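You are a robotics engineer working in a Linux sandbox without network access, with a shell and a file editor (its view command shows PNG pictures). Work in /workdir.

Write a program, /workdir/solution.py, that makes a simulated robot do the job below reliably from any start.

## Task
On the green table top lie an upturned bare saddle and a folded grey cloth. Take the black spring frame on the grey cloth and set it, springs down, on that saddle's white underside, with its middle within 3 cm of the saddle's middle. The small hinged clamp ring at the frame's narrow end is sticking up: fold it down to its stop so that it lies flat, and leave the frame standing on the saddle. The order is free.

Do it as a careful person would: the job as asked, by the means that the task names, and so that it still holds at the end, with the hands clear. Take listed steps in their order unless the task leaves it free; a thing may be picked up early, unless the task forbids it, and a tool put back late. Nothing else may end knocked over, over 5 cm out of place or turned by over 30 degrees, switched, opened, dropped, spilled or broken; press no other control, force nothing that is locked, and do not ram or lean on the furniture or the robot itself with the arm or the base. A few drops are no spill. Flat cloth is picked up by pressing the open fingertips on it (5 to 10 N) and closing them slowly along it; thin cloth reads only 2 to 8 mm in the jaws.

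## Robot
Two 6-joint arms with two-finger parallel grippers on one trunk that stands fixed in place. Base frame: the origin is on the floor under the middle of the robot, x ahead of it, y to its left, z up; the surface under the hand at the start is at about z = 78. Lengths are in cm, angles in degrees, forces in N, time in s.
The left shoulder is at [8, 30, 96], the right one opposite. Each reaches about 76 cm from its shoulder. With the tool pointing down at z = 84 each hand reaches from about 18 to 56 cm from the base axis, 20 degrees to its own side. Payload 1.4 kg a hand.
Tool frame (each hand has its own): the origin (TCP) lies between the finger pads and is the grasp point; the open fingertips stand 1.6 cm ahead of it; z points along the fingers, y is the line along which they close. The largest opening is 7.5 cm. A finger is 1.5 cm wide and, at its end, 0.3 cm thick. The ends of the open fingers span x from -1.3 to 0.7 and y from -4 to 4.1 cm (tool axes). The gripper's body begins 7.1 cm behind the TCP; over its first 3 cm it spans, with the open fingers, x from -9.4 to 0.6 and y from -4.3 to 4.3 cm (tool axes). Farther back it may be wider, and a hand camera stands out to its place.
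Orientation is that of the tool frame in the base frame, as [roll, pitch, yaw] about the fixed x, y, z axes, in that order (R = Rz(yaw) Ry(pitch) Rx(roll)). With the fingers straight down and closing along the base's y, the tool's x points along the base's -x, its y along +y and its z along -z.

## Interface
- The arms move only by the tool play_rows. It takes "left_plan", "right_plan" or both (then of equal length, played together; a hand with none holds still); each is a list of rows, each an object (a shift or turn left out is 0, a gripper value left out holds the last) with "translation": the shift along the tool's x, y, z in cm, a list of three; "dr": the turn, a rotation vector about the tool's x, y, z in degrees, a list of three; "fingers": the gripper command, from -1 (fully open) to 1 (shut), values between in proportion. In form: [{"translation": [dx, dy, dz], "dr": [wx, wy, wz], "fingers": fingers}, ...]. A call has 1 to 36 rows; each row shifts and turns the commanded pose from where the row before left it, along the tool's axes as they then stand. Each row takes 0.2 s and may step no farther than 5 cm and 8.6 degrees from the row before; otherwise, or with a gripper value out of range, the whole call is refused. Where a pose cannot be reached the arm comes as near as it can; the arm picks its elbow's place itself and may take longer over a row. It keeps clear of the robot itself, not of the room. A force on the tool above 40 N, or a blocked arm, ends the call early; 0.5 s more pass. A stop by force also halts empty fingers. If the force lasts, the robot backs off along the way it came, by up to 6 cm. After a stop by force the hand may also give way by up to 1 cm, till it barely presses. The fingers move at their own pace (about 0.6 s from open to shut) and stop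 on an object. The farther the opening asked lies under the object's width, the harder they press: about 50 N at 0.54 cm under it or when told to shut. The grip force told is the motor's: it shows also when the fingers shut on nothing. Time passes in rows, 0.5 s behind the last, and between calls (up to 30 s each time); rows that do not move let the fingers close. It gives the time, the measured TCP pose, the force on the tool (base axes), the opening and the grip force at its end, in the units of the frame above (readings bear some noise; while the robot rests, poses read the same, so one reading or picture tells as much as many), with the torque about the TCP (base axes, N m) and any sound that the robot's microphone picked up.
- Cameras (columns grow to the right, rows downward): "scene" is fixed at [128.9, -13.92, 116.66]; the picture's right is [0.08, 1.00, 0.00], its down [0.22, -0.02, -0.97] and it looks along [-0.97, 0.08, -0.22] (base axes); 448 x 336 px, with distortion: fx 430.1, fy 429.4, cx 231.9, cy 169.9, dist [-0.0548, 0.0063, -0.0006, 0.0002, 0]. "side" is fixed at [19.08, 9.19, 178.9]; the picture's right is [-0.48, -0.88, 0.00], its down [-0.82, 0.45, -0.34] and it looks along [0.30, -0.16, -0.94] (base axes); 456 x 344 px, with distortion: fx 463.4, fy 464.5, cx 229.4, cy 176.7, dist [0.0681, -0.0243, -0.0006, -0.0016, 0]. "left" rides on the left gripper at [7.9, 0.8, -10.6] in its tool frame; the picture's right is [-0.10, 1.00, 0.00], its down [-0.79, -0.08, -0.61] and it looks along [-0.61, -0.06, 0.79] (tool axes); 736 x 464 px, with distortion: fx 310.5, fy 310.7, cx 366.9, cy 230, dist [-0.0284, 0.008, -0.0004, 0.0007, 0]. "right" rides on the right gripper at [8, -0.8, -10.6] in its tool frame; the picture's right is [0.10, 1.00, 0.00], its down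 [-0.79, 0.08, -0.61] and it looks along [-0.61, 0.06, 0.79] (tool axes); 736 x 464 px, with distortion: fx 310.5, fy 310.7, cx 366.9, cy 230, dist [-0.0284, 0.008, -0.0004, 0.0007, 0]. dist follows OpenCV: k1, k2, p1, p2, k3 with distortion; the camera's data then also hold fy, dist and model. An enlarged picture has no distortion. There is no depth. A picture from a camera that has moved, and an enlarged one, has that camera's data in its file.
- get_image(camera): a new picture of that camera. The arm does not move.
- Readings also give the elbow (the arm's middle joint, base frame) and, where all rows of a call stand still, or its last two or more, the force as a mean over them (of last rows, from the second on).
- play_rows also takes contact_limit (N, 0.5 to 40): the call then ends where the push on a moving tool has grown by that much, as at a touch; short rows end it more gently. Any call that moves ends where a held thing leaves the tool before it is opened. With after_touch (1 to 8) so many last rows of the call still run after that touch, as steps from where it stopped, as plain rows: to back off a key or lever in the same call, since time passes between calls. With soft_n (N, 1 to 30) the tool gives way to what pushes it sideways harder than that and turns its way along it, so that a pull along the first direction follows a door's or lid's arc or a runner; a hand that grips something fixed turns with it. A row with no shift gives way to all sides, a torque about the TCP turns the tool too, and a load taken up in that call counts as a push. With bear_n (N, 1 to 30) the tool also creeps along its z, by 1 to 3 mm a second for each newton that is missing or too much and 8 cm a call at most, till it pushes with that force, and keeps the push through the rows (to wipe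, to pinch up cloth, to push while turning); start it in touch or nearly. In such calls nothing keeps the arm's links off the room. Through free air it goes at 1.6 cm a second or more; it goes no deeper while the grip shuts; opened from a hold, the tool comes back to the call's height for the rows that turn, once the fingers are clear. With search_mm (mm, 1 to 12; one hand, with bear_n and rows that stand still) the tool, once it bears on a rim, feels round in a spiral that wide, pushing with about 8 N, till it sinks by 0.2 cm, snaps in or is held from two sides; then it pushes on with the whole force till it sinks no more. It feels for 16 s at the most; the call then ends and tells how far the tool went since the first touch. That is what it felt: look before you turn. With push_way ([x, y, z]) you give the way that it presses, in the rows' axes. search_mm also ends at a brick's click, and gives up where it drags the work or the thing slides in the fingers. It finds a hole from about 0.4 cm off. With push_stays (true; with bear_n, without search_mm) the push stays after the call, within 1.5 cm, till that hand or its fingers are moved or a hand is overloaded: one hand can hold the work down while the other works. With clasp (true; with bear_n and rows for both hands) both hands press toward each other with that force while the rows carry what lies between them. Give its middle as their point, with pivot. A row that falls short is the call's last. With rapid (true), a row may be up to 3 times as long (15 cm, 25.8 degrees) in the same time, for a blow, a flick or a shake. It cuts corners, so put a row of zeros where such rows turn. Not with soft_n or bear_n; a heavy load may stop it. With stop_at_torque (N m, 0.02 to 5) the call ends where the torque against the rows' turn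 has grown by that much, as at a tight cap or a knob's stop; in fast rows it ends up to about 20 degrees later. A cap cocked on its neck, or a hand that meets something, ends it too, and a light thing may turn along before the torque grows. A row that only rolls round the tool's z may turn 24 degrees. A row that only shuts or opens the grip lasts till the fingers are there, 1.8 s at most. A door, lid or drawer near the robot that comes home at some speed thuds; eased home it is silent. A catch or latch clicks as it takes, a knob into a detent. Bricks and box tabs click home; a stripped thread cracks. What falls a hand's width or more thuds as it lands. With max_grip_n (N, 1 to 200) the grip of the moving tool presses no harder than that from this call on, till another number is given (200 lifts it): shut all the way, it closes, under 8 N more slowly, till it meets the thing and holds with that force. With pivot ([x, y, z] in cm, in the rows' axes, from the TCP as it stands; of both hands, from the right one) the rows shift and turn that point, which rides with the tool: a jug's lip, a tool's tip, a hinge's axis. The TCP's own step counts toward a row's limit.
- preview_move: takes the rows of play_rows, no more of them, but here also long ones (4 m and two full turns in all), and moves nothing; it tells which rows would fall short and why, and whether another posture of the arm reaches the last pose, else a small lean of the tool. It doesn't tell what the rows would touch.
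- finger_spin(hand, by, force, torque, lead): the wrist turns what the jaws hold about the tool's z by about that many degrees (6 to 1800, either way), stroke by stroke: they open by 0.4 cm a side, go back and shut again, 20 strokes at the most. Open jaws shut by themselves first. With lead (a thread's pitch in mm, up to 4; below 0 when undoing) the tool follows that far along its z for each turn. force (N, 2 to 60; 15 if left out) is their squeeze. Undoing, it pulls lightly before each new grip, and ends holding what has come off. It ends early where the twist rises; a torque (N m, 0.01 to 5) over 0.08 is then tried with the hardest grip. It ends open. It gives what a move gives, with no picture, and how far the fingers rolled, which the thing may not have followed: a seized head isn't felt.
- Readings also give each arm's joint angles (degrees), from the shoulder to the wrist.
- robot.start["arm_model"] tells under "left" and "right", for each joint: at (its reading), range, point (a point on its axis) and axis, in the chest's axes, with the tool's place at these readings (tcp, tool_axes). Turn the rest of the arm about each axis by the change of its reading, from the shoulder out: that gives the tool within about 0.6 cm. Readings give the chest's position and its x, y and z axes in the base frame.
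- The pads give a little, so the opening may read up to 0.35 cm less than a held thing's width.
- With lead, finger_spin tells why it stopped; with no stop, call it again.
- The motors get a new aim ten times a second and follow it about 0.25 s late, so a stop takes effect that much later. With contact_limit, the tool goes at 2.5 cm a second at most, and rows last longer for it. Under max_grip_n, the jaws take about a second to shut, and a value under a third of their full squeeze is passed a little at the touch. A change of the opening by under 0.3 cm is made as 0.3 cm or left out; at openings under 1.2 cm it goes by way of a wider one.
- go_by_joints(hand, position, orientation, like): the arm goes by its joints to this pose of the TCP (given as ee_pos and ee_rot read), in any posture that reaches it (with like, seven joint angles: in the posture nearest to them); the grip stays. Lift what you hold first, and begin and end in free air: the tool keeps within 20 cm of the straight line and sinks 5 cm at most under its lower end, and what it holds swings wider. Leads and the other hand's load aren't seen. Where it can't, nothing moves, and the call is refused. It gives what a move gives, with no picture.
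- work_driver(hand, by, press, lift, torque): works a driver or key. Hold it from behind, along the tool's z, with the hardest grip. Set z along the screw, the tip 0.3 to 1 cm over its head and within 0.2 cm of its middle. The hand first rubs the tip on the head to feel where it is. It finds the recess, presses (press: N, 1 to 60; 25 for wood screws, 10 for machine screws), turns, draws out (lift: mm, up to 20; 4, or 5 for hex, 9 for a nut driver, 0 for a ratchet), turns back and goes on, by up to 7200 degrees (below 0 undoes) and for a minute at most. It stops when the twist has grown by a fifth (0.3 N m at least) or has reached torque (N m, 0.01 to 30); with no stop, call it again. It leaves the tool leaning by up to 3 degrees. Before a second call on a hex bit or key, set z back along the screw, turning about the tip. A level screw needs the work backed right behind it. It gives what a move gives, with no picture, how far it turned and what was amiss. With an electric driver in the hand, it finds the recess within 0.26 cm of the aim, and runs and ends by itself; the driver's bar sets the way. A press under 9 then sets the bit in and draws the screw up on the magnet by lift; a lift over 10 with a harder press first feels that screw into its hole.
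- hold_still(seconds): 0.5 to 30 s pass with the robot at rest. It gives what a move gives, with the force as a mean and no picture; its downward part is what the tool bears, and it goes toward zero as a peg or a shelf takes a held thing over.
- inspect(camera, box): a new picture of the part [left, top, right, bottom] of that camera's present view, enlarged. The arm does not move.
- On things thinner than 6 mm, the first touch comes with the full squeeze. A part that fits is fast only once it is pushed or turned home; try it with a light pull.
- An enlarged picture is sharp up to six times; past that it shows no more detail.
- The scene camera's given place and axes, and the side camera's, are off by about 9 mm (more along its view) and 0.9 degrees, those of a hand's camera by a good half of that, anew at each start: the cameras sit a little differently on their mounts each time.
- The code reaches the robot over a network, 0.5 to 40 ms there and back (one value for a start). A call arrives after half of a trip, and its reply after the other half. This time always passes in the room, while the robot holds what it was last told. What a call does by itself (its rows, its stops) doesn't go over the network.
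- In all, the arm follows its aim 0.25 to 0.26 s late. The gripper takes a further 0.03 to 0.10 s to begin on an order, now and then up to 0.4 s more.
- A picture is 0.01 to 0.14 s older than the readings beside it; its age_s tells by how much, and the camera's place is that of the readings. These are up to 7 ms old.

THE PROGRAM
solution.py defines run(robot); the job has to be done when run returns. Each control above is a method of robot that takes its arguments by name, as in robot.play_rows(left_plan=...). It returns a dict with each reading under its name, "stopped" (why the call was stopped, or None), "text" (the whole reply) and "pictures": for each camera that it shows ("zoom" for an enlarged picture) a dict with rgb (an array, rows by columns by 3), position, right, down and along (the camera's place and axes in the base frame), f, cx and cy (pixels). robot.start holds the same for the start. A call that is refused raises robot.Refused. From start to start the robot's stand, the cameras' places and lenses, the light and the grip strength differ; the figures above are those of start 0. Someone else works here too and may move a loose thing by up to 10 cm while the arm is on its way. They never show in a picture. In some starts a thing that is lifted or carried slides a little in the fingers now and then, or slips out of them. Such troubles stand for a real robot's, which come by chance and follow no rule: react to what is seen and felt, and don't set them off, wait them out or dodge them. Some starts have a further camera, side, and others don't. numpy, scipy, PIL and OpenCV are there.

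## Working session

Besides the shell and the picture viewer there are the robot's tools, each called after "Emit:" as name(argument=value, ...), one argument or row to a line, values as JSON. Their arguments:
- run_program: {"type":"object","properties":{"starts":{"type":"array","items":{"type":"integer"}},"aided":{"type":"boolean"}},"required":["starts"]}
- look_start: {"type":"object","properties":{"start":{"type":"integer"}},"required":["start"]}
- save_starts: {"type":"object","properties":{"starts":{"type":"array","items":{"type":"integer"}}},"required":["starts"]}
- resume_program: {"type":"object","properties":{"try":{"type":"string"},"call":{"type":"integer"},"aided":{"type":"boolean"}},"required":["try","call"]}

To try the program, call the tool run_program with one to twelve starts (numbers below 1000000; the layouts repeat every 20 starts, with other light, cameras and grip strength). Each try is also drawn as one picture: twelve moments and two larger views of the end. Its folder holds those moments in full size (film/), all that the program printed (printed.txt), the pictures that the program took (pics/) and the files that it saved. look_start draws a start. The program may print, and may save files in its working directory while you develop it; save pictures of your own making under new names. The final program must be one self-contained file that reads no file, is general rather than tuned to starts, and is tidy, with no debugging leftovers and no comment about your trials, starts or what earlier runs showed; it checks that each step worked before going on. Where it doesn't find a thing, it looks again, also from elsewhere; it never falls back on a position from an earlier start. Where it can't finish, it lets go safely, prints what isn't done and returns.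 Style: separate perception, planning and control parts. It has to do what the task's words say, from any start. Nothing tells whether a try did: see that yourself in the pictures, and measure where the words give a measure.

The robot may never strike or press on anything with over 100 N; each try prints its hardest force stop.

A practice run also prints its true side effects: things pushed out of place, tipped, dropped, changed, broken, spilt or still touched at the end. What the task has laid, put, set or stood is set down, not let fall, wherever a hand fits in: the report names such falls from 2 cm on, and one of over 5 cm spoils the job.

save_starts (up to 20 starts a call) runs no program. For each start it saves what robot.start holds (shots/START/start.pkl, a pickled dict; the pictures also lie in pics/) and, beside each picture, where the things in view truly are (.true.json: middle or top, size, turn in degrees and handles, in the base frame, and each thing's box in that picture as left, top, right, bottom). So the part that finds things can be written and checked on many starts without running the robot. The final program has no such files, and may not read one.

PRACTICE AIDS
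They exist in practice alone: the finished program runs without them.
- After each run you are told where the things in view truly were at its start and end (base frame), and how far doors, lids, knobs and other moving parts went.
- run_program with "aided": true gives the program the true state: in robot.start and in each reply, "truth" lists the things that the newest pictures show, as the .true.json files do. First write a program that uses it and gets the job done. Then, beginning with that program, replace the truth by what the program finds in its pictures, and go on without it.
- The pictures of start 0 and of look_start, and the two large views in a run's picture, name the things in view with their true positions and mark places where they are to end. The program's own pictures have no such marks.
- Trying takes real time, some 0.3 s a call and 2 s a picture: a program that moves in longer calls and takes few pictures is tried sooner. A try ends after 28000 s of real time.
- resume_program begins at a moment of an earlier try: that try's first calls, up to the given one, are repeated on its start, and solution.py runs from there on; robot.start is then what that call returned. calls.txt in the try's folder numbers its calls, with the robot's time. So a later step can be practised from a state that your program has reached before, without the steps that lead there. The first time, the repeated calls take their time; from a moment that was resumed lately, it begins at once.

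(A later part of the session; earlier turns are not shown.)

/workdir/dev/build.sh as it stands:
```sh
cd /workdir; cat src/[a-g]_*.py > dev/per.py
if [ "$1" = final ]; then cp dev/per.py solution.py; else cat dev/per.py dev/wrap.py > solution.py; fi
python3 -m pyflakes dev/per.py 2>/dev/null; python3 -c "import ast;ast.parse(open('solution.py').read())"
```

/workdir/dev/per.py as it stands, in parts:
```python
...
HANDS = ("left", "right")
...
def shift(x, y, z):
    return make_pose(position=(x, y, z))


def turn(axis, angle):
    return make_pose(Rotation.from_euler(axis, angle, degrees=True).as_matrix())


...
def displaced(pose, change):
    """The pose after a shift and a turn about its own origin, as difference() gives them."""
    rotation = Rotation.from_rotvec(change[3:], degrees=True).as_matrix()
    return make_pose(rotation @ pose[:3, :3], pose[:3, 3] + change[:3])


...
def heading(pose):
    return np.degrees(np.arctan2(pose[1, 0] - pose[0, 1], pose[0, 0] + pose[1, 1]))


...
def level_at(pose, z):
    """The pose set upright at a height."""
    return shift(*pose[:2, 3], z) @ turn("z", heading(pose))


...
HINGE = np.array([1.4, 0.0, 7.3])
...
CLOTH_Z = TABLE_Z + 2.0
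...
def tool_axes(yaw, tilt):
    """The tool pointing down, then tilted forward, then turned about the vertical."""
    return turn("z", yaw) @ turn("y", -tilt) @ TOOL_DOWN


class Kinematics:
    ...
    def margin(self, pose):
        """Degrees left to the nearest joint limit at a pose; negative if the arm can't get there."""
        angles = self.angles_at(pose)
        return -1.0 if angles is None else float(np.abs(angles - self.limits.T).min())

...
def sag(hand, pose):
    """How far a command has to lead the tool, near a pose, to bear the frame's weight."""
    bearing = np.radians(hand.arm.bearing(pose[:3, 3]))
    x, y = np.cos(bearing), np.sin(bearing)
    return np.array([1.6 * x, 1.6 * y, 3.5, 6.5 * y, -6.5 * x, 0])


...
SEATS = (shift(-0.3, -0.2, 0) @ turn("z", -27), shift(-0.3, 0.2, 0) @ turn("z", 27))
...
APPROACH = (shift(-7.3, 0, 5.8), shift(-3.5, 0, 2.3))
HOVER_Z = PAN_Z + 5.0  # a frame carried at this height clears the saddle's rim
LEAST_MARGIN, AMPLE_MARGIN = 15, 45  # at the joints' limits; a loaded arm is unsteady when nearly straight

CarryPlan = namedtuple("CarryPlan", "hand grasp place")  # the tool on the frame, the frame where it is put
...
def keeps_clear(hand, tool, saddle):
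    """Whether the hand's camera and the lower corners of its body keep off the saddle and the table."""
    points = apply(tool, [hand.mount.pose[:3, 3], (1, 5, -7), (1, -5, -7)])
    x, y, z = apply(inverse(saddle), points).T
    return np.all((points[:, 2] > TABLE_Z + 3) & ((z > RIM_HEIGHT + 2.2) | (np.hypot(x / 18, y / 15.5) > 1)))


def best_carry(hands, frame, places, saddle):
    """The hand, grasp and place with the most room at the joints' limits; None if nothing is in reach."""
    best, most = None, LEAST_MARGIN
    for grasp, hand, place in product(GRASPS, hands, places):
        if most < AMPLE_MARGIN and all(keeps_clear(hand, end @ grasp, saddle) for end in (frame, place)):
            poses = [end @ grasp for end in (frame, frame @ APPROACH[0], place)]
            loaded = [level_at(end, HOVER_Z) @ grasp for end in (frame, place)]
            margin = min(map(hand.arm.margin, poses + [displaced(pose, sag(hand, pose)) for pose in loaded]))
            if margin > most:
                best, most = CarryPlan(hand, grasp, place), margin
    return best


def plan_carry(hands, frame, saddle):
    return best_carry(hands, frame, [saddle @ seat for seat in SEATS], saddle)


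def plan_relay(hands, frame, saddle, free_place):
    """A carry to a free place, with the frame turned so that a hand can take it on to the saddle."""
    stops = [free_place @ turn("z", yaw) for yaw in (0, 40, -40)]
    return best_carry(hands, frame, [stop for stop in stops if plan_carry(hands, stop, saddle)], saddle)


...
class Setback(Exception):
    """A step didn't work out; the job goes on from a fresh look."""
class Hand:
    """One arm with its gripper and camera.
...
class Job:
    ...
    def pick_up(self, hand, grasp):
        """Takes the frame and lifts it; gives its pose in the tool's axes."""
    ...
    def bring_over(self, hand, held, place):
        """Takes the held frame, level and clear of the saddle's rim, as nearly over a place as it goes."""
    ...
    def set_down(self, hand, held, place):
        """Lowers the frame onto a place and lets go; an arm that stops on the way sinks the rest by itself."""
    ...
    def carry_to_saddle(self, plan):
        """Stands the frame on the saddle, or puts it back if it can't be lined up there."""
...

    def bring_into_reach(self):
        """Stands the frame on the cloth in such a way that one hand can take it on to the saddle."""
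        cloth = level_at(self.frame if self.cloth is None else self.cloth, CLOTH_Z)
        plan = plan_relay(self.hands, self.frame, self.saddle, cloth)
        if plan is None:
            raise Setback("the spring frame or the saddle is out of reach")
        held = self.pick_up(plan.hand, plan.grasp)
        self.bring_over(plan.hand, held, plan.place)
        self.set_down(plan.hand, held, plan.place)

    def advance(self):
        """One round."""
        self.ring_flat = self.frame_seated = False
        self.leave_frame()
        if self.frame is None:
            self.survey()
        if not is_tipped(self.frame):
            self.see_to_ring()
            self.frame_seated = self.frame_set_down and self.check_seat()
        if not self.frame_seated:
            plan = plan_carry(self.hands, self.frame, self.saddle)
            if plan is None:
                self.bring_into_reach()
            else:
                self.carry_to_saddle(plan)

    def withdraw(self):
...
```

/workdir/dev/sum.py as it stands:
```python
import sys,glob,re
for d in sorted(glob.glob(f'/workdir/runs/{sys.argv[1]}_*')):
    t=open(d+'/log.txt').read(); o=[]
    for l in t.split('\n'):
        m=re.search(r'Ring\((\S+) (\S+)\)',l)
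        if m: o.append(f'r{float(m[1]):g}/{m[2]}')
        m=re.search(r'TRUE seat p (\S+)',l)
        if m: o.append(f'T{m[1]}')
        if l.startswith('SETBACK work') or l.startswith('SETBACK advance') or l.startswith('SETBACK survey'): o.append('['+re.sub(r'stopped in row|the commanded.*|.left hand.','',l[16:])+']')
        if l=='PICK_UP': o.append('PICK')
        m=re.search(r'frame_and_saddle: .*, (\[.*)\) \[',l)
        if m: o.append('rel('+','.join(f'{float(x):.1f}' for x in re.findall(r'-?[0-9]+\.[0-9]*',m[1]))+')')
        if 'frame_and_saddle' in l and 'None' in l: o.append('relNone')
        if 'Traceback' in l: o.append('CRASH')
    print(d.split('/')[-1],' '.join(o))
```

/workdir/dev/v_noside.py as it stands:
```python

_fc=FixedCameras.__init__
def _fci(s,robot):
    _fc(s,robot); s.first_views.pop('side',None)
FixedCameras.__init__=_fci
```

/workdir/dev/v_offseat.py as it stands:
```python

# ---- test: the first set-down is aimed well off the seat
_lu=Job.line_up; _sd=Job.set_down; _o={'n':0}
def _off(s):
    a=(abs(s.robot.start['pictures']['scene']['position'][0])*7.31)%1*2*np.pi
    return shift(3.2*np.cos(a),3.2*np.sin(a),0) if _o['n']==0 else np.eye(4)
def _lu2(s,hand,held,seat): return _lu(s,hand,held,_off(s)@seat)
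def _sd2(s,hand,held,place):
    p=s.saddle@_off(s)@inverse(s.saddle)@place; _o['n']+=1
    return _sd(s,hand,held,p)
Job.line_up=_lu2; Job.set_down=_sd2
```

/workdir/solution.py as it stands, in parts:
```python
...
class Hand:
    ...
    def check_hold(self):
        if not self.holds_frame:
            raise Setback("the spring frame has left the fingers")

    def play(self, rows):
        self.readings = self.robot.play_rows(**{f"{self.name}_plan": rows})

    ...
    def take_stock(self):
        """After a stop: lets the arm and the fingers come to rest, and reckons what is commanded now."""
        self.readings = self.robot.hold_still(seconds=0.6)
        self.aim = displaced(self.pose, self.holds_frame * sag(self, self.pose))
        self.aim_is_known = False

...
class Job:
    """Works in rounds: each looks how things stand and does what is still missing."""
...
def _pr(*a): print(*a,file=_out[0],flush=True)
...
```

```bash
cd /workdir; python3 dev/sum.py 041 | cut -c1-700; grep "frame_around\|frame_and_saddle\|plan_carry\|plan_relay" runs/041_start305/log.txt | tail -22 | cut -c1-160; cat > dev/t52.py <<'EOF'
import sys,pickle,time,re; sys.path.insert(0,'dev')
from per import *
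np.set_printoptions(precision=0,suppress=True,linewidth=200)
class R: pass
L=pickle.load(open('runs/041_start305/log.pkl','rb'))
rb=R(); rb.start=L[0][2]; hands={n:Hand(rb,n) for n in HANDS}
S=shift(55.9,-17.6,85.8)@turn('z',-21)
for F in (S@SEATS[0],S@SEATS[1],shift(58.4,-19.3,85.8)@turn('z',-50),shift(57.4,-20.6,85.8)@turn('z',-50),shift(60,-21,85.8)@turn('z',-50)):
  print(F[:3,3],heading(F))
  for h in hands.values():
    for tilt in (50,58,63,68,73,78):
        g=shift(HINGE[0] - 2.3, 0, HINGE[2] - 0.1) @ tool_axes(0, tilt)
        hv=level_at(F,HOVER_Z)@g
        print('  ',h.name,tilt,keeps_clear(h,F@g,S),np.array([h.arm.margin(p) for p in (F@g,F@APPROACH[0]@g,hv,displaced(hv,sag(h,hv)),displaced(F@g,sag(h,F@g)))]))
EOF
python3 dev/t52.py
```

```text
041_start305 T80.0 r81/1.7 r81/1.5 T28.8 r24/1.7 T-0.0 r0/2.8 PICK r0/2.9 [ 8 : the held thing left the tool; ] r0/2.7 PICK r-1.5/2.9 rel(-9.0,29.6,3.6,15.8,1.9) rel(4.6,1.3,5.3,-24.8,3.7) rel(1.6,0.1,2.0,-27.1,3.0) rel(3.1,-1.6,9.6,-23.1,5.0) r0/1.6 rel(3.1,-0.7,0.1,-30.5,0.1) [the spring frame or the saddle is out of reach] r-3/2.1 rel(3.1,-0.8,0.1,-28.7,0.7) [the spring frame or the saddle is out of reach] r-3/2.2 rel(3.0,-0.8,0.1,-31.9,0.5) [the spring frame or the saddle is out of reach] r-3/2.4 rel(3.0,-0.8,0.1,-29.3,0.8) [the spring frame or the saddle is out of reach] r-3/2.3 rel(3.1,-0.7,0.1,-30.6,0.5) [the spring frame or the saddle is out of reach] r-3/2.3 rel(3.0,-0.8,0.1,-30.1,0
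041_start310 T80.0 r81/3.0 r81/1.8 T19.7 r21/1.3 T-0.0 r1.5/2.6 PICK r-1.5/2.4 [ 9 : the held thing left the tool; ] r-1.5/2.4 PICK r-3/2.4 rel(-8.1,29.0,4.4,19.3,0.7) rel(-3.5,1.4,4.6,-28.0,3.2) r-3/2.9 rel(-2.6,0.5,0.2,-28.6,1.5) PICK r-3/2.8 rel(-3.0,0.6,2.9,-25.5,1.7) rel(0.7,-0.7,5.0,-29.5,0.6) r-3/2.2 rel(1.8,-0.4,0.2,-26.3,0.9)
041_start317 T80.0 r81/2.4 r81/1.1 T24.7 r24/1.8 T-0.0 r0/2.9 PICK r0/2.9 rel(-8.1,28.5,3.7,19.6,1.2) rel(3.1,1.7,4.6,-26.3,1.0) rel(3.0,-0.1,4.8,-27.1,0.2) r-3/2.5 rel(3.1,-0.4,0.1,-25.8,0.7) PICK r0/2.5 rel(2.4,-1.1,3.5,-27.0,1.7) rel(-1.1,0.3,3.6,-26.7,3.2) r-1.5/2.8 rel(-1.9,0.3,0.3,-26.6,1.1)
041_start319 T80.0 r81/2.7 r84/2.0 T27.8 r27/1.8 T-0.0 r0/2.3 PICK r-1.5/2.4 rel(-8.4,28.3,3.4,23.1,0.8) rel(-4.4,1.1,5.3,-29.0,1.6) rel(-3.6,0.2,4.7,-27.1,1.1) r-1.5/1.6 rel(-3.8,0.3,0.2,-27.2,1.3) PICK r-3/2.9 rel(-2.9,2.0,4.8,-26.0,1.3) rel(0.9,-2.2,4.2,-27.9,0.5) rel(0.7,-1.3,3.8,-26.8,1.0) r0/1.9 rel(-0.9,0.5,0.2,-27.7,1.0)
  plan_carry: left tilt 68 place hd -47 [0.4s]
  plan_relay: None [2.1s]
  frame_around: Fit(0.62 seen 0.94 [ 59.12 -19.19  86.77] hd -53.1 lean 3.2) [0.6s]
  frame_around: Fit(0.77 seen 1.00 [ 56.72 -20.13  85.14] hd -49.1 lean 0.3) [0.3s]
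  frame_around: Fit(0.75 seen 1.00 [ 59.42 -19.23  85.65] hd -50.0 lean 0.3) [0.3s]
  frame_around: Fit(0.75 seen 1.00 [ 58.65 -21.    85.12] hd -52.6 lean 1.6) [0.5s]
  frame_and_saddle: ([ 56.44 -17.    85.8 ] hd -20.7 lean 0.0, [ 3.23 -0.8   0.19] hd -29.9 lean 1.4) [1.8s]
  plan_carry: None [0.4s]
  plan_carry: left tilt 63 place hd -48 [0.4s]
  plan_carry: right tilt 63 place hd 6 [0.1s]
  plan_carry: left tilt 68 place hd -48 [0.2s]
  plan_relay: None [1.3s]
  frame_around: Fit(0.60 seen 0.94 [ 59.09 -19.25  86.77] hd -53.2 lean 3.0) [0.4s]
  frame_around: Fit(0.77 seen 1.00 [ 56.53 -20.12  85.04] hd -49.2 lean 0.3) [0.3s]
  frame_around: Fit(0.75 seen 1.00 [ 59.51 -19.34  85.36] hd -49.9 lean 0.4) [0.4s]
  frame_around: Fit(0.73 seen 1.00 [ 58.71 -20.96  85.11] hd -52.7 lean 1.5) [0.5s]
  frame_and_saddle: ([ 56.55 -17.09  85.8 ] hd -19.8 lean 0.0, [ 3.02 -0.84  0.08] hd -31.1 lean 0.5) [1.9s]
  plan_carry: None [0.3s]
  plan_carry: left tilt 68 place hd -47 [0.3s]
  plan_carry: right tilt 63 place hd 7 [0.1s]
  plan_carry: left tilt 68 place hd -47 [0.2s]
  plan_relay: None [1.1s]
[ 56. -18.  86.] -48.00000000000001
   left 50 True [-1. 54. -1. -1. -1.]
   left 58 True [43. 71. 25. 16. 41.]
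   left 63 True [55. 79. 45. 42. 53.]
   left 68 True [64. 81. 57. 53. 61.]
   left 73 False [67. 71. 65. 61. 67.]
   left 78 False [62. 61. 70. 67. 58.]
   right 50 True [34. 11. 23. 24. 37.]
   right 58 True [33. 14. 31. 31. 31.]
   right 63 True [28. 16. 28. 26. 26.]
   right 68 True [23. 17. 23. 21. 21.]
   right 73 False [18. 15. 18. 17. 17.]
   right 78 False [13. 10. 13. 12. 12.]
[ 56. -17.  86.] 6.000000000000001
   left 50 True [-1. -1. -1. -1. -1.]
   left 58 True [-1. -1. -1. -1. -1.]
   left 63 True [-1. -1. -1. -1. -1.]
   left 68 True [-1. -1. -1. -1. -1.]
   left 73 False [-1. 22. -1. -1. -1.]
   left 78 False [27. 23. -1. -1. -1.]
   right 50 True [72. 63. 71. 74. 73.]
   right 58 True [62. 53. 69. 71. 63.]
   right 63 True [56. 48. 63. 65. 58.]
   right 68 True [52. 42. 57. 59. 53.]
   right 73 False [47. 37. 52. 55. 46.]
   right 78 False [39. 33. 48. 47. 35.]
[ 58. -19.  86.] -50.00000000000001
   left 50 True [-1. 28. -1. -1. -1.]
   left 58 True [-1. 55. -1. -1. -1.]
   left 63 True [28. 65. -1. -1. 21.]
   left 68 True [44. 74. 32. 24. 40.]
   left 73 False [54. 76. 46. 41. 50.]
   left 78 False [60. 65. 55. 50. 56.]
   right 50 True [31.  7. 17. 18. 34.]
   right 58 True [33. 12. 28. 31. 32.]
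   right 63 True [28. 15. 28. 27. 27.]
   right 68 True [23. 18. 23. 22. 22.]
   right 73 False [19. 15. 19. 17. 17.]
   right 78 False [14. 10. 14. 13. 13.]
[ 57. -21.  86.] -50.00000000000001
   left 50 True [-1. 26. -1. -1. -1.]
   left 58 True [-1. 55. -1. -1. -1.]
   left 63 True [26. 65. -1. -1. 17.]
   left 68 True [43. 73. 30. 20. 39.]
   left 73 False [53. 76. 45. 39. 49.]
   left 78 False [59. 65. 55. 49. 55.]
   right 50 True [35. 13. 23. 25. 38.]
   right 58 True [33. 17. 33. 32. 32.]
   right 63 True [29. 21. 29. 27. 27.]
   right 68 True [24. 21. 24. 23. 23.]
   right 73 False [19. 15. 19. 18. 18.]
   right 78 False [15. 10. 15. 14. 14.]
[ 60. -21.  86.] -50.00000000000001
   left 50 True [-1. -1. -1. -1. -1.]
   left 58 True [-1. 40. -1. -1. -1.]
   left 63 True [-1. 54. -1. -1. -1.]
   left 68 True [-1. 63. -1. -1. -1.]
   left 73 False [36. 71. 19. -1. 28.]
   left 78 False [46. 69. 39. 28. 39.]
   right 50 True [32.  9. 18. 18. 35.]
   right 58 True [34. 17. 31. 33. 33.]
   right 63 True [29. 22. 29. 28. 28.]
   right 68 True [25. 21. 25. 24. 24.]
   right 73 False [20. 16. 20. 19. 19.]
   right 78 False [16. 11. 16. 15. 15.]
```

```bash
cd /workdir; python3 - <<'EOF'
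def sub(f,a,b):
    s=open(f).read(); assert s.count(a)==1,(f,a,s.count(a)); open(f,'w').write(s.replace(a,b))
P='src/e_plan.py'
sub(P,'''LEAST_MARGIN, AMPLE_MARGIN = 15, 45  # at the joints' limits; a loaded arm is unsteady when nearly straight
''','''TIGHT_MARGIN, FAIR_MARGIN, AMPLE_MARGIN = 5, 15, 45  # at the joints' limits, near which a loaded arm is unsteady
''')
sub(P,'''def best_carry(hands, frame, places, saddle):
    """The hand, grasp and place with the most room at the joints' limits; None if nothing is in reach."""
    best, most = None, LEAST_MARGIN
''','''def best_carry(hands, frame, places, saddle, least):
    """The hand, grasp and place with the most room at the joints' limits; None if none has the least asked."""
    best, most = None, least
''')
sub(P,'''def plan_carry(hands, frame, saddle):
    return best_carry(hands, frame, [saddle @ seat for seat in SEATS], saddle)


def plan_relay(hands, frame, saddle, free_place):''','''def plan_carry(hands, frame, saddle, least):
    return best_carry(hands, frame, [saddle @ seat for seat in SEATS], saddle, least)


def plan_relay(hands, frame, saddle, free_place, least):''')
sub(P,'''[stop for stop in stops if plan_carry(hands, stop, saddle)], saddle)''','''[stop for stop in stops if plan_carry(hands, stop, saddle, least)], saddle, least)''')
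G='src/g_job.py'
sub(G,'''    def bring_into_reach(self):
        """Stands the frame on the cloth in such a way that one hand can take it on to the saddle."""
        cloth = level_at(self.frame if self.cloth is None else self.cloth, CLOTH_Z)
        plan = plan_relay(self.hands, self.frame, self.saddle, cloth)
        if plan is None:
            raise Setback("the spring frame or the saddle is out of reach")
        held = self.pick_up(plan.hand, plan.grasp)
        self.bring_over(plan.hand, held, plan.place)
        self.set_down(plan.hand, held, plan.place)
''','''    def carry_to_cloth(self, plan):
        held = self.pick_up(plan.hand, plan.grasp)
        self.bring_over(plan.hand, held, plan.place)
        self.set_down(plan.hand, held, plan.place)

    def move_frame(self):
        """Takes the frame to the saddle, or first to the cloth where no one hand reaches all the way."""
        cloth = level_at(self.frame if self.cloth is None else self.cloth, CLOTH_Z)
        for least in (FAIR_MARGIN, TIGHT_MARGIN):
            plan = plan_carry(self.hands, self.frame, self.saddle, least)
            if plan is not None:
                return self.carry_to_saddle(plan)
            plan = plan_relay(self.hands, self.frame, self.saddle, cloth, least)
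            if plan is not None:
                return self.carry_to_cloth(plan)
        raise Setback("the spring frame or the saddle is out of reach")
''')
sub(G,'''            plan = plan_carry(self.hands, self.frame, self.saddle)
            if plan is None:
                self.bring_into_reach()
            else:
                self.carry_to_saddle(plan)
''','''            self.move_frame()
''')
EOF
sh dev/build.sh; cat dev/v_offseat.py >> solution.py; awk 'length>120' dev/per.py; cat dev/v_relay.py
```

```text
_pc=plan_carry; _k=[0]
def plan_carry(*a):
    _k[0]+=1
    return None if _k[0]==1 else _pc(*a)
```

Emit:
run_program(
  starts=[305,302,308,311],
  aided=true,
)

```text
start 305: the program ran to its end; ended at 135 s after 101 calls; force stops 0; side effects: none; picture: runs/042_start305/film.png
truly, at the start (base frame, cm): spring frame middle [56.9, 13.0, 84.3], turned -90.0 degrees; bicycle saddle middle [55.9, -17.6, 82.4], turned -111.0 degrees; seat post clamp middle [58.6, 13.0, 89.3], turned to 80.0 degrees (shut 0.0, open 100.0); flange nut middle [51.0, -31.6, 78.3], turned -50.0 degrees; flange nut middle [55.1, -36.6, 78.3], turned -21.0 degrees; flange nut middle [57.0, -33.7, 78.3], turned -67.0 degrees; flange nut middle [57.2, -35.0, 78.3], turned -44.0 degrees; flange nut middle [58.9, -32.0, 78.3], turned -90.0 degrees; folded cleaning cloth middle [57.0, 13.0, 79.0], turned -90.0 degrees; torn bag of nuts middle [72.2, -38.7, 79.4]
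truly, at the end (base frame, cm): spring frame middle [54.6, -16.9, 90.1], turned -136.0 degrees; bicycle saddle middle [55.9, -17.6, 82.4], turned -111.0 degrees; seat post clamp middle [56.9, -19.3, 93.2], turned to -0.0 degrees (shut 0.0, open 100.0); flange nut middle [51.0, -31.6, 78.3], turned -50.0 degrees; flange nut middle [55.1, -36.6, 78.3], turned -21.0 degrees; flange nut middle [57.0, -33.7, 78.3], turned -67.0 degrees; flange nut middle [57.2, -35.0, 78.3], turned -44.0 degrees; flange nut middle [58.9, -32.0, 78.3], turned -90.0 degrees; folded cleaning cloth middle [57.0, 13.0, 79.0], turned -90.0 degrees; torn bag of nuts middle [72.2, -38.7, 79.4]; bottle cap middle [59.3, -71.6, 81.0], turned -53.0 degrees
truly, parts that move: seat post clamp turns from 0 (shut) to 100 (open) degrees: 80 at the start, -0 to 80 on the way, -0 at the end; seat post clamp turns from 0 (shut) to 100 (open) degrees: 28.2 at the start, -0 to 28.2 on the way, -0 at the end; seat post clamp turns from 0 (shut) to 100 (open) degrees: -0 at the start, -0 to -0 on the way, -0 at the end; seat post clamp turns from 0 (shut) to 100 (open) degrees: -0 at the start, -0 to -0 on the way, -0 at the end; seat post clamp turns from 0 (shut) to 100 (open) degrees: -0 at the start, -0 to -0 on the way, -0 at the end

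start 302: the program ran to its end; ended at 132 s after 103 calls; force stops 0; side effects: none; picture: runs/042_start302/film.png
truly, at the start (base frame, cm): spring frame middle [56.9, 13.0, 84.3], turned -90.0 degrees; bicycle saddle middle [55.9, -17.6, 82.4], turned -111.0 degrees; seat post clamp middle [58.6, 13.0, 89.3], turned to 80.0 degrees (shut 0.0, open 100.0); flange nut middle [51.0, -31.6, 78.3], turned -50.0 degrees; flange nut middle [55.1, -36.6, 78.3], turned -21.0 degrees; flange nut middle [57.0, -33.7, 78.3], turned -67.0 degrees; flange nut middle [57.2, -35.0, 78.3], turned -44.0 degrees; flange nut middle [58.9, -32.0, 78.3], turned -90.0 degrees; folded cleaning cloth middle [57.0, 13.0, 79.0], turned -90.0 degrees; torn bag of nuts middle [72.2, -38.7, 79.4]
truly, at the end (base frame, cm): spring frame middle [56.5, -18.7, 90.1], turned -135.0 degrees; bicycle saddle middle [55.9, -17.6, 82.4], turned -111.0 degrees; seat post clamp middle [58.8, -21.0, 93.2], turned to -0.0 degrees (shut 0.0, open 100.0); flange nut middle [51.0, -31.6, 78.3], turned -50.0 degrees; flange nut middle [55.1, -36.6, 78.3], turned -21.0 degrees; flange nut middle [57.0, -33.7, 78.3], turned -67.0 degrees; flange nut middle [57.2, -35.0, 78.3], turned -44.0 degrees; flange nut middle [58.9, -32.0, 78.3], turned -90.0 degrees; folded cleaning cloth middle [57.0, 13.0, 79.0], turned -90.0 degrees; torn bag of nuts middle [72.2, -38.7, 79.4]
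truly, parts that move: seat post clamp turns from 0 (shut) to 100 (open) degrees: 80 at the start, -0 to 80 on the way, -0 at the end; seat post clamp turns from 0 (shut) to 100 (open) degrees: 33.9 at the start, 4.2 to 33.9 on the way, 4.2 at the end; seat post clamp turns from 0 (shut) to 100 (open) degrees: -0 at the start, -0 to -0 on the way, -0 at the end; seat post clamp turns from 0 (shut) to 100 (open) degrees: -0 at the start, -0 to -0 on the way, -0 at the end; seat post clamp turns from 0 (shut) to 100 (open) degrees: 2.8 at the start, -0 to 2.8 on the way, -0 at the end; seat post clamp turns from 0 (shut) to 100 (open) degrees: -0 at the start, -0 to -0 on the way, -0 at the end

start 308: the program ran to its end; ended at 127 s after 99 calls; force stops 0; side effects: none; picture: runs/042_start308/film.png
truly, at the start (base frame, cm): spring frame middle [56.9, 13.0, 84.3], turned -90.0 degrees; bicycle saddle middle [55.9, -17.6, 82.4], turned -111.0 degrees; seat post clamp middle [58.6, 13.0, 89.3], turned to 80.0 degrees (shut 0.0, open 100.0); flange nut middle [51.0, -31.6, 78.3], turned -50.0 degrees; flange nut middle [55.1, -36.6, 78.3], turned -21.0 degrees; flange nut middle [57.0, -33.7, 78.3], turned -67.0 degrees; flange nut middle [57.2, -35.0, 78.3], turned -44.0 degrees; flange nut middle [58.9, -32.0, 78.3], turned -90.0 degrees; folded cleaning cloth middle [57.0, 13.0, 79.0], turned -90.0 degrees; torn bag of nuts middle [72.2, -38.7, 79.4]
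truly, at the end (base frame, cm): spring frame middle [55.1, -15.7, 90.1], turned -82.0 degrees; bicycle saddle middle [55.9, -17.6, 82.4], turned -111.0 degrees; seat post clamp middle [58.3, -15.3, 93.2], turned to -0.0 degrees (shut 0.0, open 100.0); flange nut middle [51.0, -31.6, 78.3], turned -50.0 degrees; flange nut middle [55.1, -36.6, 78.3], turned -21.0 degrees; flange nut middle [57.0, -33.7, 78.3], turned -67.0 degrees; flange nut middle [57.2, -35.0, 78.3], turned -44.0 degrees; flange nut middle [58.9, -32.0, 78.3], turned -90.0 degrees; folded cleaning cloth middle [57.0, 13.0, 79.0], turned -90.0 degrees; torn bag of nuts middle [72.2, -38.7, 79.4]
truly, parts that move: seat post clamp turns from 0 (shut) to 100 (open) degrees: 80 at the start, -0 to 80 on the way, -0 at the end; seat post clamp turns from 0 (shut) to 100 (open) degrees: 21.4 at the start, -0 to 21.4 on the way, -0 at the end; seat post clamp turns from 0 (shut) to 100 (open) degrees: -0 at the start, -0 to -0 on the way, -0 at the end; seat post clamp turns from 0 (shut) to 100 (open) degrees: -0 at the start, -0 to -0 on the way, -0 at the end; seat post clamp turns from 0 (shut) to 100 (open) degrees: -0 at the start, -0 to -0 on the way, -0 at the end

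start 311: the program ran to its end; ended at 126 s after 93 calls; force stops 0; side effects: none; picture: runs/042_start311/film.png
truly, at the start (base frame, cm): spring frame middle [56.9, 13.0, 84.3], turned -90.0 degrees; bicycle saddle middle [55.9, -17.6, 82.4], turned -111.0 degrees; seat post clamp middle [58.6, 13.0, 89.3], turned to 80.0 degrees (shut 0.0, open 100.0); flange nut middle [51.0, -31.6, 78.3], turned -50.0 degrees; flange nut middle [55.1, -36.6, 78.3], turned -21.0 degrees; flange nut middle [57.0, -33.7, 78.3], turned -67.0 degrees; flange nut middle [57.2, -35.0, 78.3], turned -44.0 degrees; flange nut middle [58.9, -32.0, 78.3], turned -90.0 degrees; folded cleaning cloth middle [57.0, 13.0, 79.0], turned -90.0 degrees; torn bag of nuts middle [72.2, -38.7, 79.4]
truly, at the end (base frame, cm): spring frame middle [54.8, -16.0, 90.1], turned -136.0 degrees; bicycle saddle middle [55.9, -17.6, 82.4], turned -111.0 degrees; seat post clamp middle [57.1, -18.3, 93.2], turned to -0.0 degrees (shut 0.0, open 100.0); flange nut middle [51.0, -31.6, 78.3], turned -50.0 degrees; flange nut middle [55.1, -36.6, 78.3], turned -21.0 degrees; flange nut middle [57.0, -33.7, 78.3], turned -67.0 degrees; flange nut middle [57.2, -35.0, 78.3], turned -44.0 degrees; flange nut middle [58.9, -32.0, 78.3], turned -90.0 degrees; folded cleaning cloth middle [57.0, 13.0, 79.0], turned -90.0 degrees; torn bag of nuts middle [72.2, -38.7, 79.4]; bottle cap middle [59.3, -71.6, 81.0], turned -53.0 degrees
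truly, parts that move: seat post clamp turns from 0 (shut) to 100 (open) degrees: 80 at the start, -0 to 80 on the way, -0 at the end; seat post clamp turns from 0 (shut) to 100 (open) degrees: 11.4 at the start, -0 to 11.4 on the way, -0 at the end; seat post clamp turns from 0 (shut) to 100 (open) degrees: -0 at the start, -0 to -0 on the way, -0 at the end; seat post clamp turns from 0 (shut) to 100 (open) degrees: -0 at the start, -0 to -0 on the way, -0 at the end
```

```bash
cd /workdir; cat > dev/v_hoverdrop.py <<'EOF'

# ---- test: let the frame go while it hovers over the saddle
_bo=Job.bring_over; _d={'done':False}
def _bo2(s,hand,*a):
    _bo(s,hand,*a)
    if not _d['done']:
        _d['done']=True; _pr('DROP')
        hand.play([{'fingers':-1.0}]); hand.play([{'fingers':1.0}]); s.robot.get_image(camera='scene')
        hand.take_stock(); hand.check_hold()
Job.bring_over=_bo2
EOF
sh dev/build.sh; cat dev/v_hoverdrop.py dev/v_noside.py >> solution.py
```

```text
(no output)
```

Emit:
run_program(
  starts=[300,301,303,307,314,318],
  aided=true,
)

```text
start 300: the program ran to its end; ended at 120 s after 82 calls; force stops 0; side effects: none; picture: runs/043_start300/film.png
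truly, at the start (base frame, cm): spring frame middle [51.9, 13.0, 84.3], turned -90.0 degrees; bicycle saddle middle [50.9, -17.6, 82.4], turned -111.0 degrees; seat post clamp middle [53.6, 13.0, 89.3], turned to 80.0 degrees (shut 0.0, open 100.0); flange nut middle [46.0, -31.6, 78.3], turned -50.0 degrees; flange nut middle [52.0, -33.7, 78.3], turned -67.0 degrees; flange nut middle [52.2, -35.0, 78.3], turned -44.0 degrees; flange nut middle [53.9, -32.0, 78.3], turned -90.0 degrees; folded cleaning cloth middle [52.0, 13.0, 79.0], turned -90.0 degrees; torn bag of nuts middle [67.2, -38.7, 79.4]; water bottle middle [62.9, -65.0, 81.0], turned -53.0 degrees; bottle cap middle [54.3, -71.6, 81.0], turned -53.0 degrees
truly, at the end (base frame, cm): spring frame middle [51.0, -17.0, 90.1], turned -143.0 degrees; bicycle saddle middle [50.9, -17.6, 82.4], turned -111.0 degrees; seat post clamp middle [53.0, -19.7, 93.2], turned to -0.0 degrees (shut 0.0, open 100.0); flange nut middle [46.0, -31.6, 78.3], turned -50.0 degrees; flange nut middle [50.1, -36.6, 78.3], turned -21.0 degrees; flange nut middle [52.0, -33.7, 78.3], turned -67.0 degrees; flange nut middle [52.2, -35.0, 78.3], turned -44.0 degrees; flange nut middle [53.9, -32.0, 78.3], turned -90.0 degrees; folded cleaning cloth middle [52.0, 13.0, 79.0], turned -90.0 degrees; torn bag of nuts middle [67.2, -38.7, 79.4]; bottle cap middle [54.3, -71.6, 81.0], turned -53.0 degrees; water bottle middle [62.9, -65.0, 81.0], turned -53.0 degrees
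truly, parts that move: seat post clamp turns from 0 (shut) to 100 (open) degrees: 80 at the start, -0 to 80 on the way, -0 at the end; seat post clamp turns from 0 (shut) to 100 (open) degrees: 24.2 at the start, -0 to 24.2 on the way, -0 at the end; seat post clamp turns from 0 (shut) to 100 (open) degrees: -0 at the start, -0 to -0 on the way, -0 at the end; seat post clamp turns from 0 (shut) to 100 (open) degrees: -0 at the start, -0 to -0 on the way, -0 at the end; seat post clamp turns from 0 (shut) to 100 (open) degrees: -0 at the start, -0 to -0 on the way, -0 at the end
Looking again: the spring frame has left the fingers

start 301: the program ran to its end; ended at 109 s after 78 calls; force stops 0; side effects: none; picture: runs/043_start301/film.png
truly, at the start (base frame, cm): spring frame middle [56.9, 18.0, 84.3], turned -90.0 degrees; bicycle saddle middle [55.9, -12.6, 82.4], turned -111.0 degrees; seat post clamp middle [58.6, 18.0, 89.3], turned to 80.0 degrees (shut 0.0, open 100.0); flange nut middle [51.0, -26.6, 78.3], turned -50.0 degrees; flange nut middle [55.1, -31.6, 78.3], turned -21.0 degrees; flange nut middle [57.0, -28.7, 78.3], turned -67.0 degrees; flange nut middle [57.2, -30.0, 78.3], turned -44.0 degrees; flange nut middle [58.9, -27.0, 78.3], turned -90.0 degrees; folded cleaning cloth middle [57.0, 18.0, 79.0], turned -90.0 degrees; torn bag of nuts middle [72.2, -33.7, 79.4]; water bottle middle [67.9, -60.0, 81.0], turned -53.0 degrees
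truly, at the end (base frame, cm): spring frame middle [55.4, -12.6, 90.1], turned -136.0 degrees; bicycle saddle middle [55.9, -12.7, 82.4], turned -111.0 degrees; seat post clamp middle [57.7, -14.9, 93.2], turned to -0.0 degrees (shut 0.0, open 100.0); flange nut middle [51.0, -26.6, 78.3], turned -50.0 degrees; flange nut middle [55.1, -31.6, 78.3], turned -21.0 degrees; flange nut middle [57.2, -30.0, 78.3], turned -44.0 degrees; flange nut middle [57.0, -28.7, 78.3], turned -67.0 degrees; flange nut middle [58.9, -27.0, 78.3], turned -90.0 degrees; folded cleaning cloth middle [57.0, 18.0, 79.0], turned -90.0 degrees; bottle cap middle [59.3, -66.6, 81.0], turned -53.0 degrees; torn bag of nuts middle [72.2, -33.7, 79.4]; water bottle middle [67.9, -60.0, 81.0], turned -53.0 degrees
truly, parts that move: seat post clamp turns from 0 (shut) to 100 (open) degrees: 80 at the start, -0 to 80 on the way, -0 at the end; seat post clamp turns from 0 (shut) to 100 (open) degrees: 24.2 at the start, -0 to 24.2 on the way, -0 at the end; seat post clamp turns from 0 (shut) to 100 (open) degrees: -0 at the start, -0 to -0 on the way, -0 at the end; seat post clamp turns from 0 (shut) to 100 (open) degrees: -0 at the start, -0 to -0 on the way, -0 at the end; seat post clamp turns from 0 (shut) to 100 (open) degrees: -0 at the start, -0 to -0 on the way, -0 at the end
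Looking again: the spring frame has left the fingers

start 303: the program ran to its end; ended at 506 s after 176 calls; force stops 0; side effects: spring frame was let fall 3 cm into its place; picture: runs/043_start303/film.png
truly, at the start (base frame, cm): spring frame middle [51.9, 13.0, 84.3], turned -90.0 degrees; bicycle saddle middle [50.9, -17.6, 82.4], turned -111.0 degrees; seat post clamp middle [53.6, 13.0, 89.3], turned to 80.0 degrees (shut 0.0, open 100.0); flange nut middle [46.0, -31.6, 78.3], turned -50.0 degrees; flange nut middle [50.1, -36.6, 78.3], turned -21.0 degrees; flange nut middle [52.0, -33.7, 78.3], turned -67.0 degrees; flange nut middle [52.2, -35.0, 78.3], turned -44.0 degrees; flange nut middle [53.9, -32.0, 78.3], turned -90.0 degrees; folded cleaning cloth middle [52.0, 13.0, 79.0], turned -90.0 degrees; torn bag of nuts middle [67.2, -38.7, 79.4]; water bottle middle [62.9, -65.0, 81.0], turned -53.0 degrees; bottle cap middle [54.3, -71.6, 81.0], turned -53.0 degrees
truly, at the end (base frame, cm): spring frame middle [50.5, -15.8, 90.8], turned -134.0 degrees; bicycle saddle middle [50.8, -17.6, 82.4], turned -111.0 degrees; seat post clamp middle [52.6, -18.5, 93.8], turned to -0.0 degrees (shut 0.0, open 100.0); flange nut middle [46.0, -31.6, 78.3], turned -50.0 degrees; flange nut middle [50.1, -36.6, 78.3], turned -21.0 degrees; flange nut middle [52.0, -33.7, 78.3], turned -67.0 degrees; flange nut middle [52.2, -35.0, 78.3], turned -44.0 degrees; flange nut middle [53.9, -32.0, 78.3], turned -90.0 degrees; folded cleaning cloth middle [52.0, 13.0, 79.0], turned -90.0 degrees; torn bag of nuts middle [67.2, -38.7, 79.4]; bottle cap middle [54.3, -71.6, 81.0], turned -53.0 degrees; water bottle middle [62.9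, -65.0, 81.0], turned -53.0 degrees
truly, parts that move: seat post clamp turns from 0 (shut) to 100 (open) degrees: 80 at the start, -0 to 80 on the way, -0 at the end; seat post clamp turns from 0 (shut) to 100 (open) degrees: 27.3 at the start, 15.6 to 27.3 on the way, 15.6 at the end; seat post clamp turns from 0 (shut) to 100 (open) degrees: -0 at the start, -0 to -0 on the way, -0 at the end; seat post clamp turns from 0 (shut) to 100 (open) degrees: -0 at the start, -0 to -0 on the way, -0 at the end; seat post clamp turns from 0 (shut) to 100 (open) degrees: -0 at the start, -0 to -0 on the way, -0 at the end; seat post clamp turns from 0 (shut) to 100 (open) degrees: -0 at the start, -0 to -0 on the way, -0 at the end
Looking again: the spring frame has left the fingers
Looking again: the spring frame wasn't found
Looking again: the spring frame wasn't found
Looking again: the spring frame wasn't found
Looking again: the spring frame wasn't found
Looking again: the spring frame wasn't found
Looking again: the spring frame wasn't found
Looking again: the spring frame wasn't found
Looking again: the spring frame wasn't found
Looking again: the spring frame wasn't found
Looking again: the spring frame wasn't found
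Looking again: the spring frame wasn't found
Not done: the clamp ring wasn't seen to lie flat.
Not done: the spring frame wasn't seen to stand in the middle of the saddle.

start 307: the program ran to its end; ended at 114 s after 84 calls; force stops 0; side effects: none; picture: runs/043_start307/film.png
truly, at the start (base frame, cm): spring frame middle [56.9, 18.0, 84.3], turned -90.0 degrees; bicycle saddle middle [55.9, -12.6, 82.4], turned -111.0 degrees; seat post clamp middle [58.6, 18.0, 89.3], turned to 80.0 degrees (shut 0.0, open 100.0); flange nut middle [51.0, -26.6, 78.3], turned -50.0 degrees; flange nut middle [55.1, -31.6, 78.3], turned -21.0 degrees; flange nut middle [57.0, -28.7, 78.3], turned -67.0 degrees; flange nut middle [57.2, -30.0, 78.3], turned -44.0 degrees; flange nut middle [58.9, -27.0, 78.3], turned -90.0 degrees; folded cleaning cloth middle [57.0, 18.0, 79.0], turned -90.0 degrees; torn bag of nuts middle [72.2, -33.7, 79.4]; water bottle middle [67.9, -60.0, 81.0], turned -53.0 degrees; bottle cap middle [59.3, -66.6, 81.0], turned -53.0 degrees
truly, at the end (base frame, cm): spring frame middle [56.0, -13.2, 90.1], turned -134.0 degrees; bicycle saddle middle [56.0, -12.7, 82.4], turned -112.0 degrees; seat post clamp middle [58.4, -15.4, 93.2], turned to -0.0 degrees (shut 0.0, open 100.0); flange nut middle [51.0, -26.6, 78.3], turned -50.0 degrees; flange nut middle [55.1, -31.6, 78.3], turned -21.0 degrees; flange nut middle [57.2, -30.0, 78.3], turned -44.0 degrees; flange nut middle [57.0, -28.7, 78.3], turned -67.0 degrees; flange nut middle [58.9, -27.0, 78.3], turned -90.0 degrees; folded cleaning cloth middle [57.0, 18.0, 79.0], turned -90.0 degrees; torn bag of nuts middle [72.2, -33.7, 79.4]; bottle cap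 middle [59.3, -66.6, 81.0], turned -53.0 degrees; water bottle middle [67.9, -60.0, 81.0], turned -53.0 degrees
truly, parts that move: seat post clamp turns from 0 (shut) to 100 (open) degrees: 80 at the start, -0 to 80 on the way, -0 at the end; seat post clamp turns from 0 (shut) to 100 (open) degrees: 29.4 at the start, -0 to 29.4 on the way, -0 at the end; seat post clamp turns from 0 (shut) to 100 (open) degrees: -0 at the start, -0 to -0 on the way, -0 at the end; seat post clamp turns from 0 (shut) to 100 (open) degrees: -0 at the start, -0 to -0 on the way, -0 at the end; seat post clamp turns from 0 (shut) to 100 (open) degrees: -0 at the start, -0 to -0 on the way, -0 at the end
Looking again: the spring frame has left the fingers

start 314: the program ran to its end; ended at 512 s after 177 calls; force stops 0; side effects: spring frame was let fall 4 cm into its place; picture: runs/043_start314/film.png
truly, at the start (base frame, cm): spring frame middle [56.9, 13.0, 84.3], turned -90.0 degrees; bicycle saddle middle [55.9, -17.6, 82.4], turned -111.0 degrees; seat post clamp middle [58.6, 13.0, 89.3], turned to 80.0 degrees (shut 0.0, open 100.0); flange nut middle [51.0, -31.6, 78.3], turned -50.0 degrees; flange nut middle [55.1, -36.6, 78.3], turned -21.0 degrees; flange nut middle [57.0, -33.7, 78.3], turned -67.0 degrees; flange nut middle [57.2, -35.0, 78.3], turned -44.0 degrees; flange nut middle [58.9, -32.0, 78.3], turned -90.0 degrees; folded cleaning cloth middle [57.0, 13.0, 79.0], turned -90.0 degrees; torn bag of nuts middle [72.2, -38.7, 79.4]
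truly, at the end (base frame, cm): spring frame middle [57.6, -16.2, 90.7], turned -128.0 degrees; bicycle saddle middle [56.1, -17.5, 82.4], turned -108.0 degrees; seat post clamp middle [59.9, -18.0, 94.1], turned to -0.0 degrees (shut 0.0, open 100.0); flange nut middle [51.0, -31.6, 78.3], turned -50.0 degrees; flange nut middle [55.1, -36.6, 78.3], turned -21.0 degrees; flange nut middle [57.0, -33.7, 78.3], turned -67.0 degrees; flange nut middle [57.2, -35.0, 78.3], turned -44.0 degrees; flange nut middle [58.9, -32.0, 78.3], turned -90.0 degrees; folded cleaning cloth middle [57.0, 13.0, 79.0], turned -90.0 degrees; torn bag of nuts middle [72.2, -38.7, 79.4]
truly, parts that move: seat post clamp turns from 0 (shut) to 100 (open) degrees: 80 at the start, -0 to 80 on the way, -0 at the end; seat post clamp turns from 0 (shut) to 100 (open) degrees: 26.3 at the start, -0 to 26.3 on the way, -0 at the end; seat post clamp turns from 0 (shut) to 100 (open) degrees: -0 at the start, -0 to -0 on the way, -0 at the end; seat post clamp turns from 0 (shut) to 100 (open) degrees: -0 at the start, -0 to -0 on the way, -0 at the end; seat post clamp turns from 0 (shut) to 100 (open) degrees: -0 at the start, -0 to -0 on the way, -0 at the end
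Looking again: the spring frame has left the fingers
Looking again: the spring frame wasn't found
Looking again: the spring frame wasn't found
Looking again: the spring frame wasn't found
Looking again: the spring frame wasn't found
Looking again: the spring frame wasn't found
Looking again: the spring frame wasn't found
Looking again: the spring frame wasn't found
Looking again: the spring frame wasn't found
Looking again: the spring frame wasn't found
Looking again: the spring frame wasn't found
Looking again: the spring frame wasn't found
Not done: the clamp ring wasn't seen to lie flat.
Not done: the spring frame wasn't seen to stand in the middle of the saddle.

start 318: the program ran to its end; ended at 112 s after 77 calls; force stops 0; side effects: none; picture: runs/043_start318/film.png
truly, at the start (base frame, cm): spring frame middle [56.9, 13.0, 84.3], turned -90.0 degrees; bicycle saddle middle [55.9, -17.6, 82.4], turned -111.0 degrees; seat post clamp middle [58.6, 13.0, 89.3], turned to 80.0 degrees (shut 0.0, open 100.0); flange nut middle [51.0, -31.6, 78.3], turned -50.0 degrees; flange nut middle [55.1, -36.6, 78.3], turned -21.0 degrees; flange nut middle [57.0, -33.7, 78.3], turned -67.0 degrees; flange nut middle [57.2, -35.0, 78.3], turned -44.0 degrees; flange nut middle [58.9, -32.0, 78.3], turned -90.0 degrees; folded cleaning cloth middle [57.0, 13.0, 79.0], turned -90.0 degrees; torn bag of nuts middle [72.2, -38.7, 79.4]
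truly, at the end (base frame, cm): spring frame middle [55.4, -17.3, 90.1], turned -137.0 degrees; bicycle saddle middle [55.9, -17.6, 82.4], turned -111.0 degrees; seat post clamp middle [57.6, -19.6, 93.2], turned to -0.0 degrees (shut 0.0, open 100.0); flange nut middle [51.0, -31.6, 78.3], turned -50.0 degrees; flange nut middle [55.1, -36.6, 78.3], turned -21.0 degrees; flange nut middle [57.0, -33.7, 78.3], turned -67.0 degrees; flange nut middle [57.2, -35.0, 78.3], turned -44.0 degrees; flange nut middle [58.9, -32.0, 78.3], turned -90.0 degrees; folded cleaning cloth middle [57.0, 13.0, 79.0], turned -90.0 degrees; torn bag of nuts middle [72.2, -38.7, 79.4]; bottle cap middle [59.3, -71.6, 81.0], turned -53.0 degrees
truly, parts that move: seat post clamp turns from 0 (shut) to 100 (open) degrees: 80 at the start, -0 to 80 on the way, -0 at the end; seat post clamp turns from 0 (shut) to 100 (open) degrees: 19.8 at the start, -0 to 19.8 on the way, -0 at the end; seat post clamp turns from 0 (shut) to 100 (open) degrees: -0 at the start, -0 to -0 on the way, -0 at the end; seat post clamp turns from 0 (shut) to 100 (open) degrees: -0 at the start, -0 to -0 on the way, -0 at the end; seat post clamp turns from 0 (shut) to 100 (open) degrees: -0 at the start, -0 to -0 on the way, -0 at the end
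Looking again: the spring frame has left the fingers
```

```bash
cd /workdir; for s in 303 314 300 301 307 318; do echo == $s; sed -n '/DROP/,$p' runs/043_start$s/log.txt | grep "TRUE\|anywhere\|get_image" | cut -c1-200 | head -$( [ $s = 303 -o $s = 314 ] && echo 16 || echo 6); done; ls runs/043_start303/pics/*.png | sed 's/.*\///' | head -30 | tr '\n' ' ';  ls runs/043_start314/pics/*.png | sed 's/.*\///' | head -30 | tr '\n' ' '
```

```text
== 303
   #39 get_image scene TRUE spring ([50.5, -15.8, 90.8], -134.0, 9) TRUE bicycl ([50.8, -17.6, 82.4], -111.0, 0)
   #45 get_image scene
  saddle_anywhere: Fit(0.88 seen 1.00 [ 53.1  -16.15  85.53] hd -18.3 lean 0.5) [0.5s]
   #46 get_image scene
  frame_anywhere: Fit(0.46 seen 1.00 [ 53.73 -13.41  85.79] hd -46.6 lean 20.8) [4.2s]
   #48 get_image left
  frame_anywhere: Fit(0.27 seen 1.00 [ 48.54 -19.29  85.73] hd -156.7 lean 22.2) [5.4s]
   #50 get_image left
  frame_anywhere: Fit(0.34 seen 0.90 [ 50.6  -18.93  85.78] hd -57.5 lean 6.0) [4.8s]
   #53 get_image right
  frame_anywhere: Fit(0.31 seen 1.00 [71.43  4.13 85.92] hd 72.1 lean 26.4) [5.3s]
   #55 get_image right
  frame_anywhere: Fit(0.24 seen 1.00 [75.99 18.53 86.  ] hd -150.7 lean 26.6) [5.6s]
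   #57 get_image scene
  saddle_anywhere: Fit(0.90 seen 1.00 [ 53.17 -16.13  85.6 ] hd -17.7 lean 0.4) [0.4s]
   #58 get_image scene
== 314
   #40 get_image scene TRUE spring ([57.6, -16.2, 90.7], -128.0, 5) TRUE bicycl ([56.1, -17.5, 82.4], -108.0, 0)
   #46 get_image scene
  saddle_anywhere: Fit(0.81 seen 1.00 [ 58.86 -17.92  85.39] hd -14.0 lean 1.0) [0.5s]
   #47 get_image scene
  frame_anywhere: Fit(0.56 seen 1.00 [ 57.53 -17.86  84.97] hd -37.4 lean 6.4) [4.2s]
   #49 get_image left
  frame_anywhere: Fit(0.31 seen 0.99 [74.89 -8.68 85.62] hd 53.4 lean 20.3) [5.1s]
   #51 get_image left
  frame_anywhere: Fit(0.29 seen 1.00 [ 73.   -22.45  85.03] hd -122.2 lean 20.0) [4.9s]
   #54 get_image right
  frame_anywhere: Fit(0.26 seen 1.00 [63.05 -8.26 86.1 ] hd -167.3 lean 27.9) [5.5s]
   #56 get_image right
  frame_anywhere: Fit(0.24 seen 1.00 [ 75.74 -12.78  77.12] hd -69.3 lean 1.4) [4.8s]
   #58 get_image scene
  saddle_anywhere: Fit(0.84 seen 1.00 [ 58.79 -17.93  85.35] hd -14.6 lean 1.0) [0.4s]
   #59 get_image scene
== 300
   #38 get_image scene TRUE spring ([48.0, -15.9, 90.1], -137.0, 0)
   #44 get_image scene
  saddle_anywhere: Fit(0.83 seen 1.00 [ 53.59 -15.41  85.26] hd -18.3 lean 1.0) [0.5s]
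   #45 get_image scene
  frame_anywhere: Fit(0.49 seen 1.00 [ 51.42 -13.53  85.94] hd -49.3 lean 4.2) [4.0s]
   #47 get_image left
== 301
   #38 get_image scene TRUE spring ([55.6, -11.3, 90.1], -141.0, 0)
   #44 get_image scene
  saddle_anywhere: Fit(0.80 seen 1.00 [ 56.83 -11.86  85.81] hd -21.4 lean 0.5) [0.4s]
   #45 get_image scene
  frame_anywhere: Fit(0.71 seen 1.00 [ 55.45 -11.24  85.37] hd -50.6 lean 0.8) [4.3s]
   #47 get_image right
== 307
   #42 get_image scene TRUE spring ([55.3, -13.1, 90.1], -146.0, 0) TRUE bicycl ([56.0, -12.7, 82.4], -112.0, 0)
   #48 get_image scene
  saddle_anywhere: Fit(0.69 seen 1.00 [ 56.72 -11.95  86.8 ] hd -18.9 lean 1.2) [0.4s]
   #49 get_image scene
  frame_anywhere: Fit(0.74 seen 1.00 [ 55.91 -12.17  86.81] hd -55.7 lean 0.5) [4.0s]
   #51 get_image right
== 318
   #39 get_image scene TRUE spring ([56.4, -18.6, 90.1], -132.0, 0)
   #45 get_image scene
  saddle_anywhere: Fit(0.79 seen 1.00 [ 54.8  -18.32  85.93] hd -17.9 lean 0.1) [0.4s]
   #46 get_image scene
  frame_anywhere: Fit(0.62 seen 1.00 [ 54.25 -19.35  85.6 ] hd -41.2 lean 0.5) [4.2s]
   #48 get_image right
000_left.png 000_right.png 000_scene.png 000_side.png 001_scene.png 002_scene.png 008_left.png 011_left.png 019_left.png 028_left.png 032_left.png 035_left.png 041_zoom.png 047_scene.png 054_scene.png 055_scene.png 058_left.png 061_left.png 065_right.png 068_right.png 071_scene.png 072_scene.png 075_left.png 078_left.png 082_right.png 085_right.png 088_scene.png 089_scene.png 091_left.png 094_left.png 000_left.png 000_right.png 000_scene.png 000_side.png 001_scene.png 002_scene.png 008_left.png 012_left.png 020_left.png 029_left.png 034_left.png 036_left.png 042_zoom.png 048_scene.png 055_scene.png 056_scene.png 059_left.png 062_left.png 066_right.png 069_right.png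 072_scene.png 073_scene.png 076_left.png 079_left.png 083_right.png 086_right.png 089_scene.png 090_scene.png 092_left.png 095_left.png 
```

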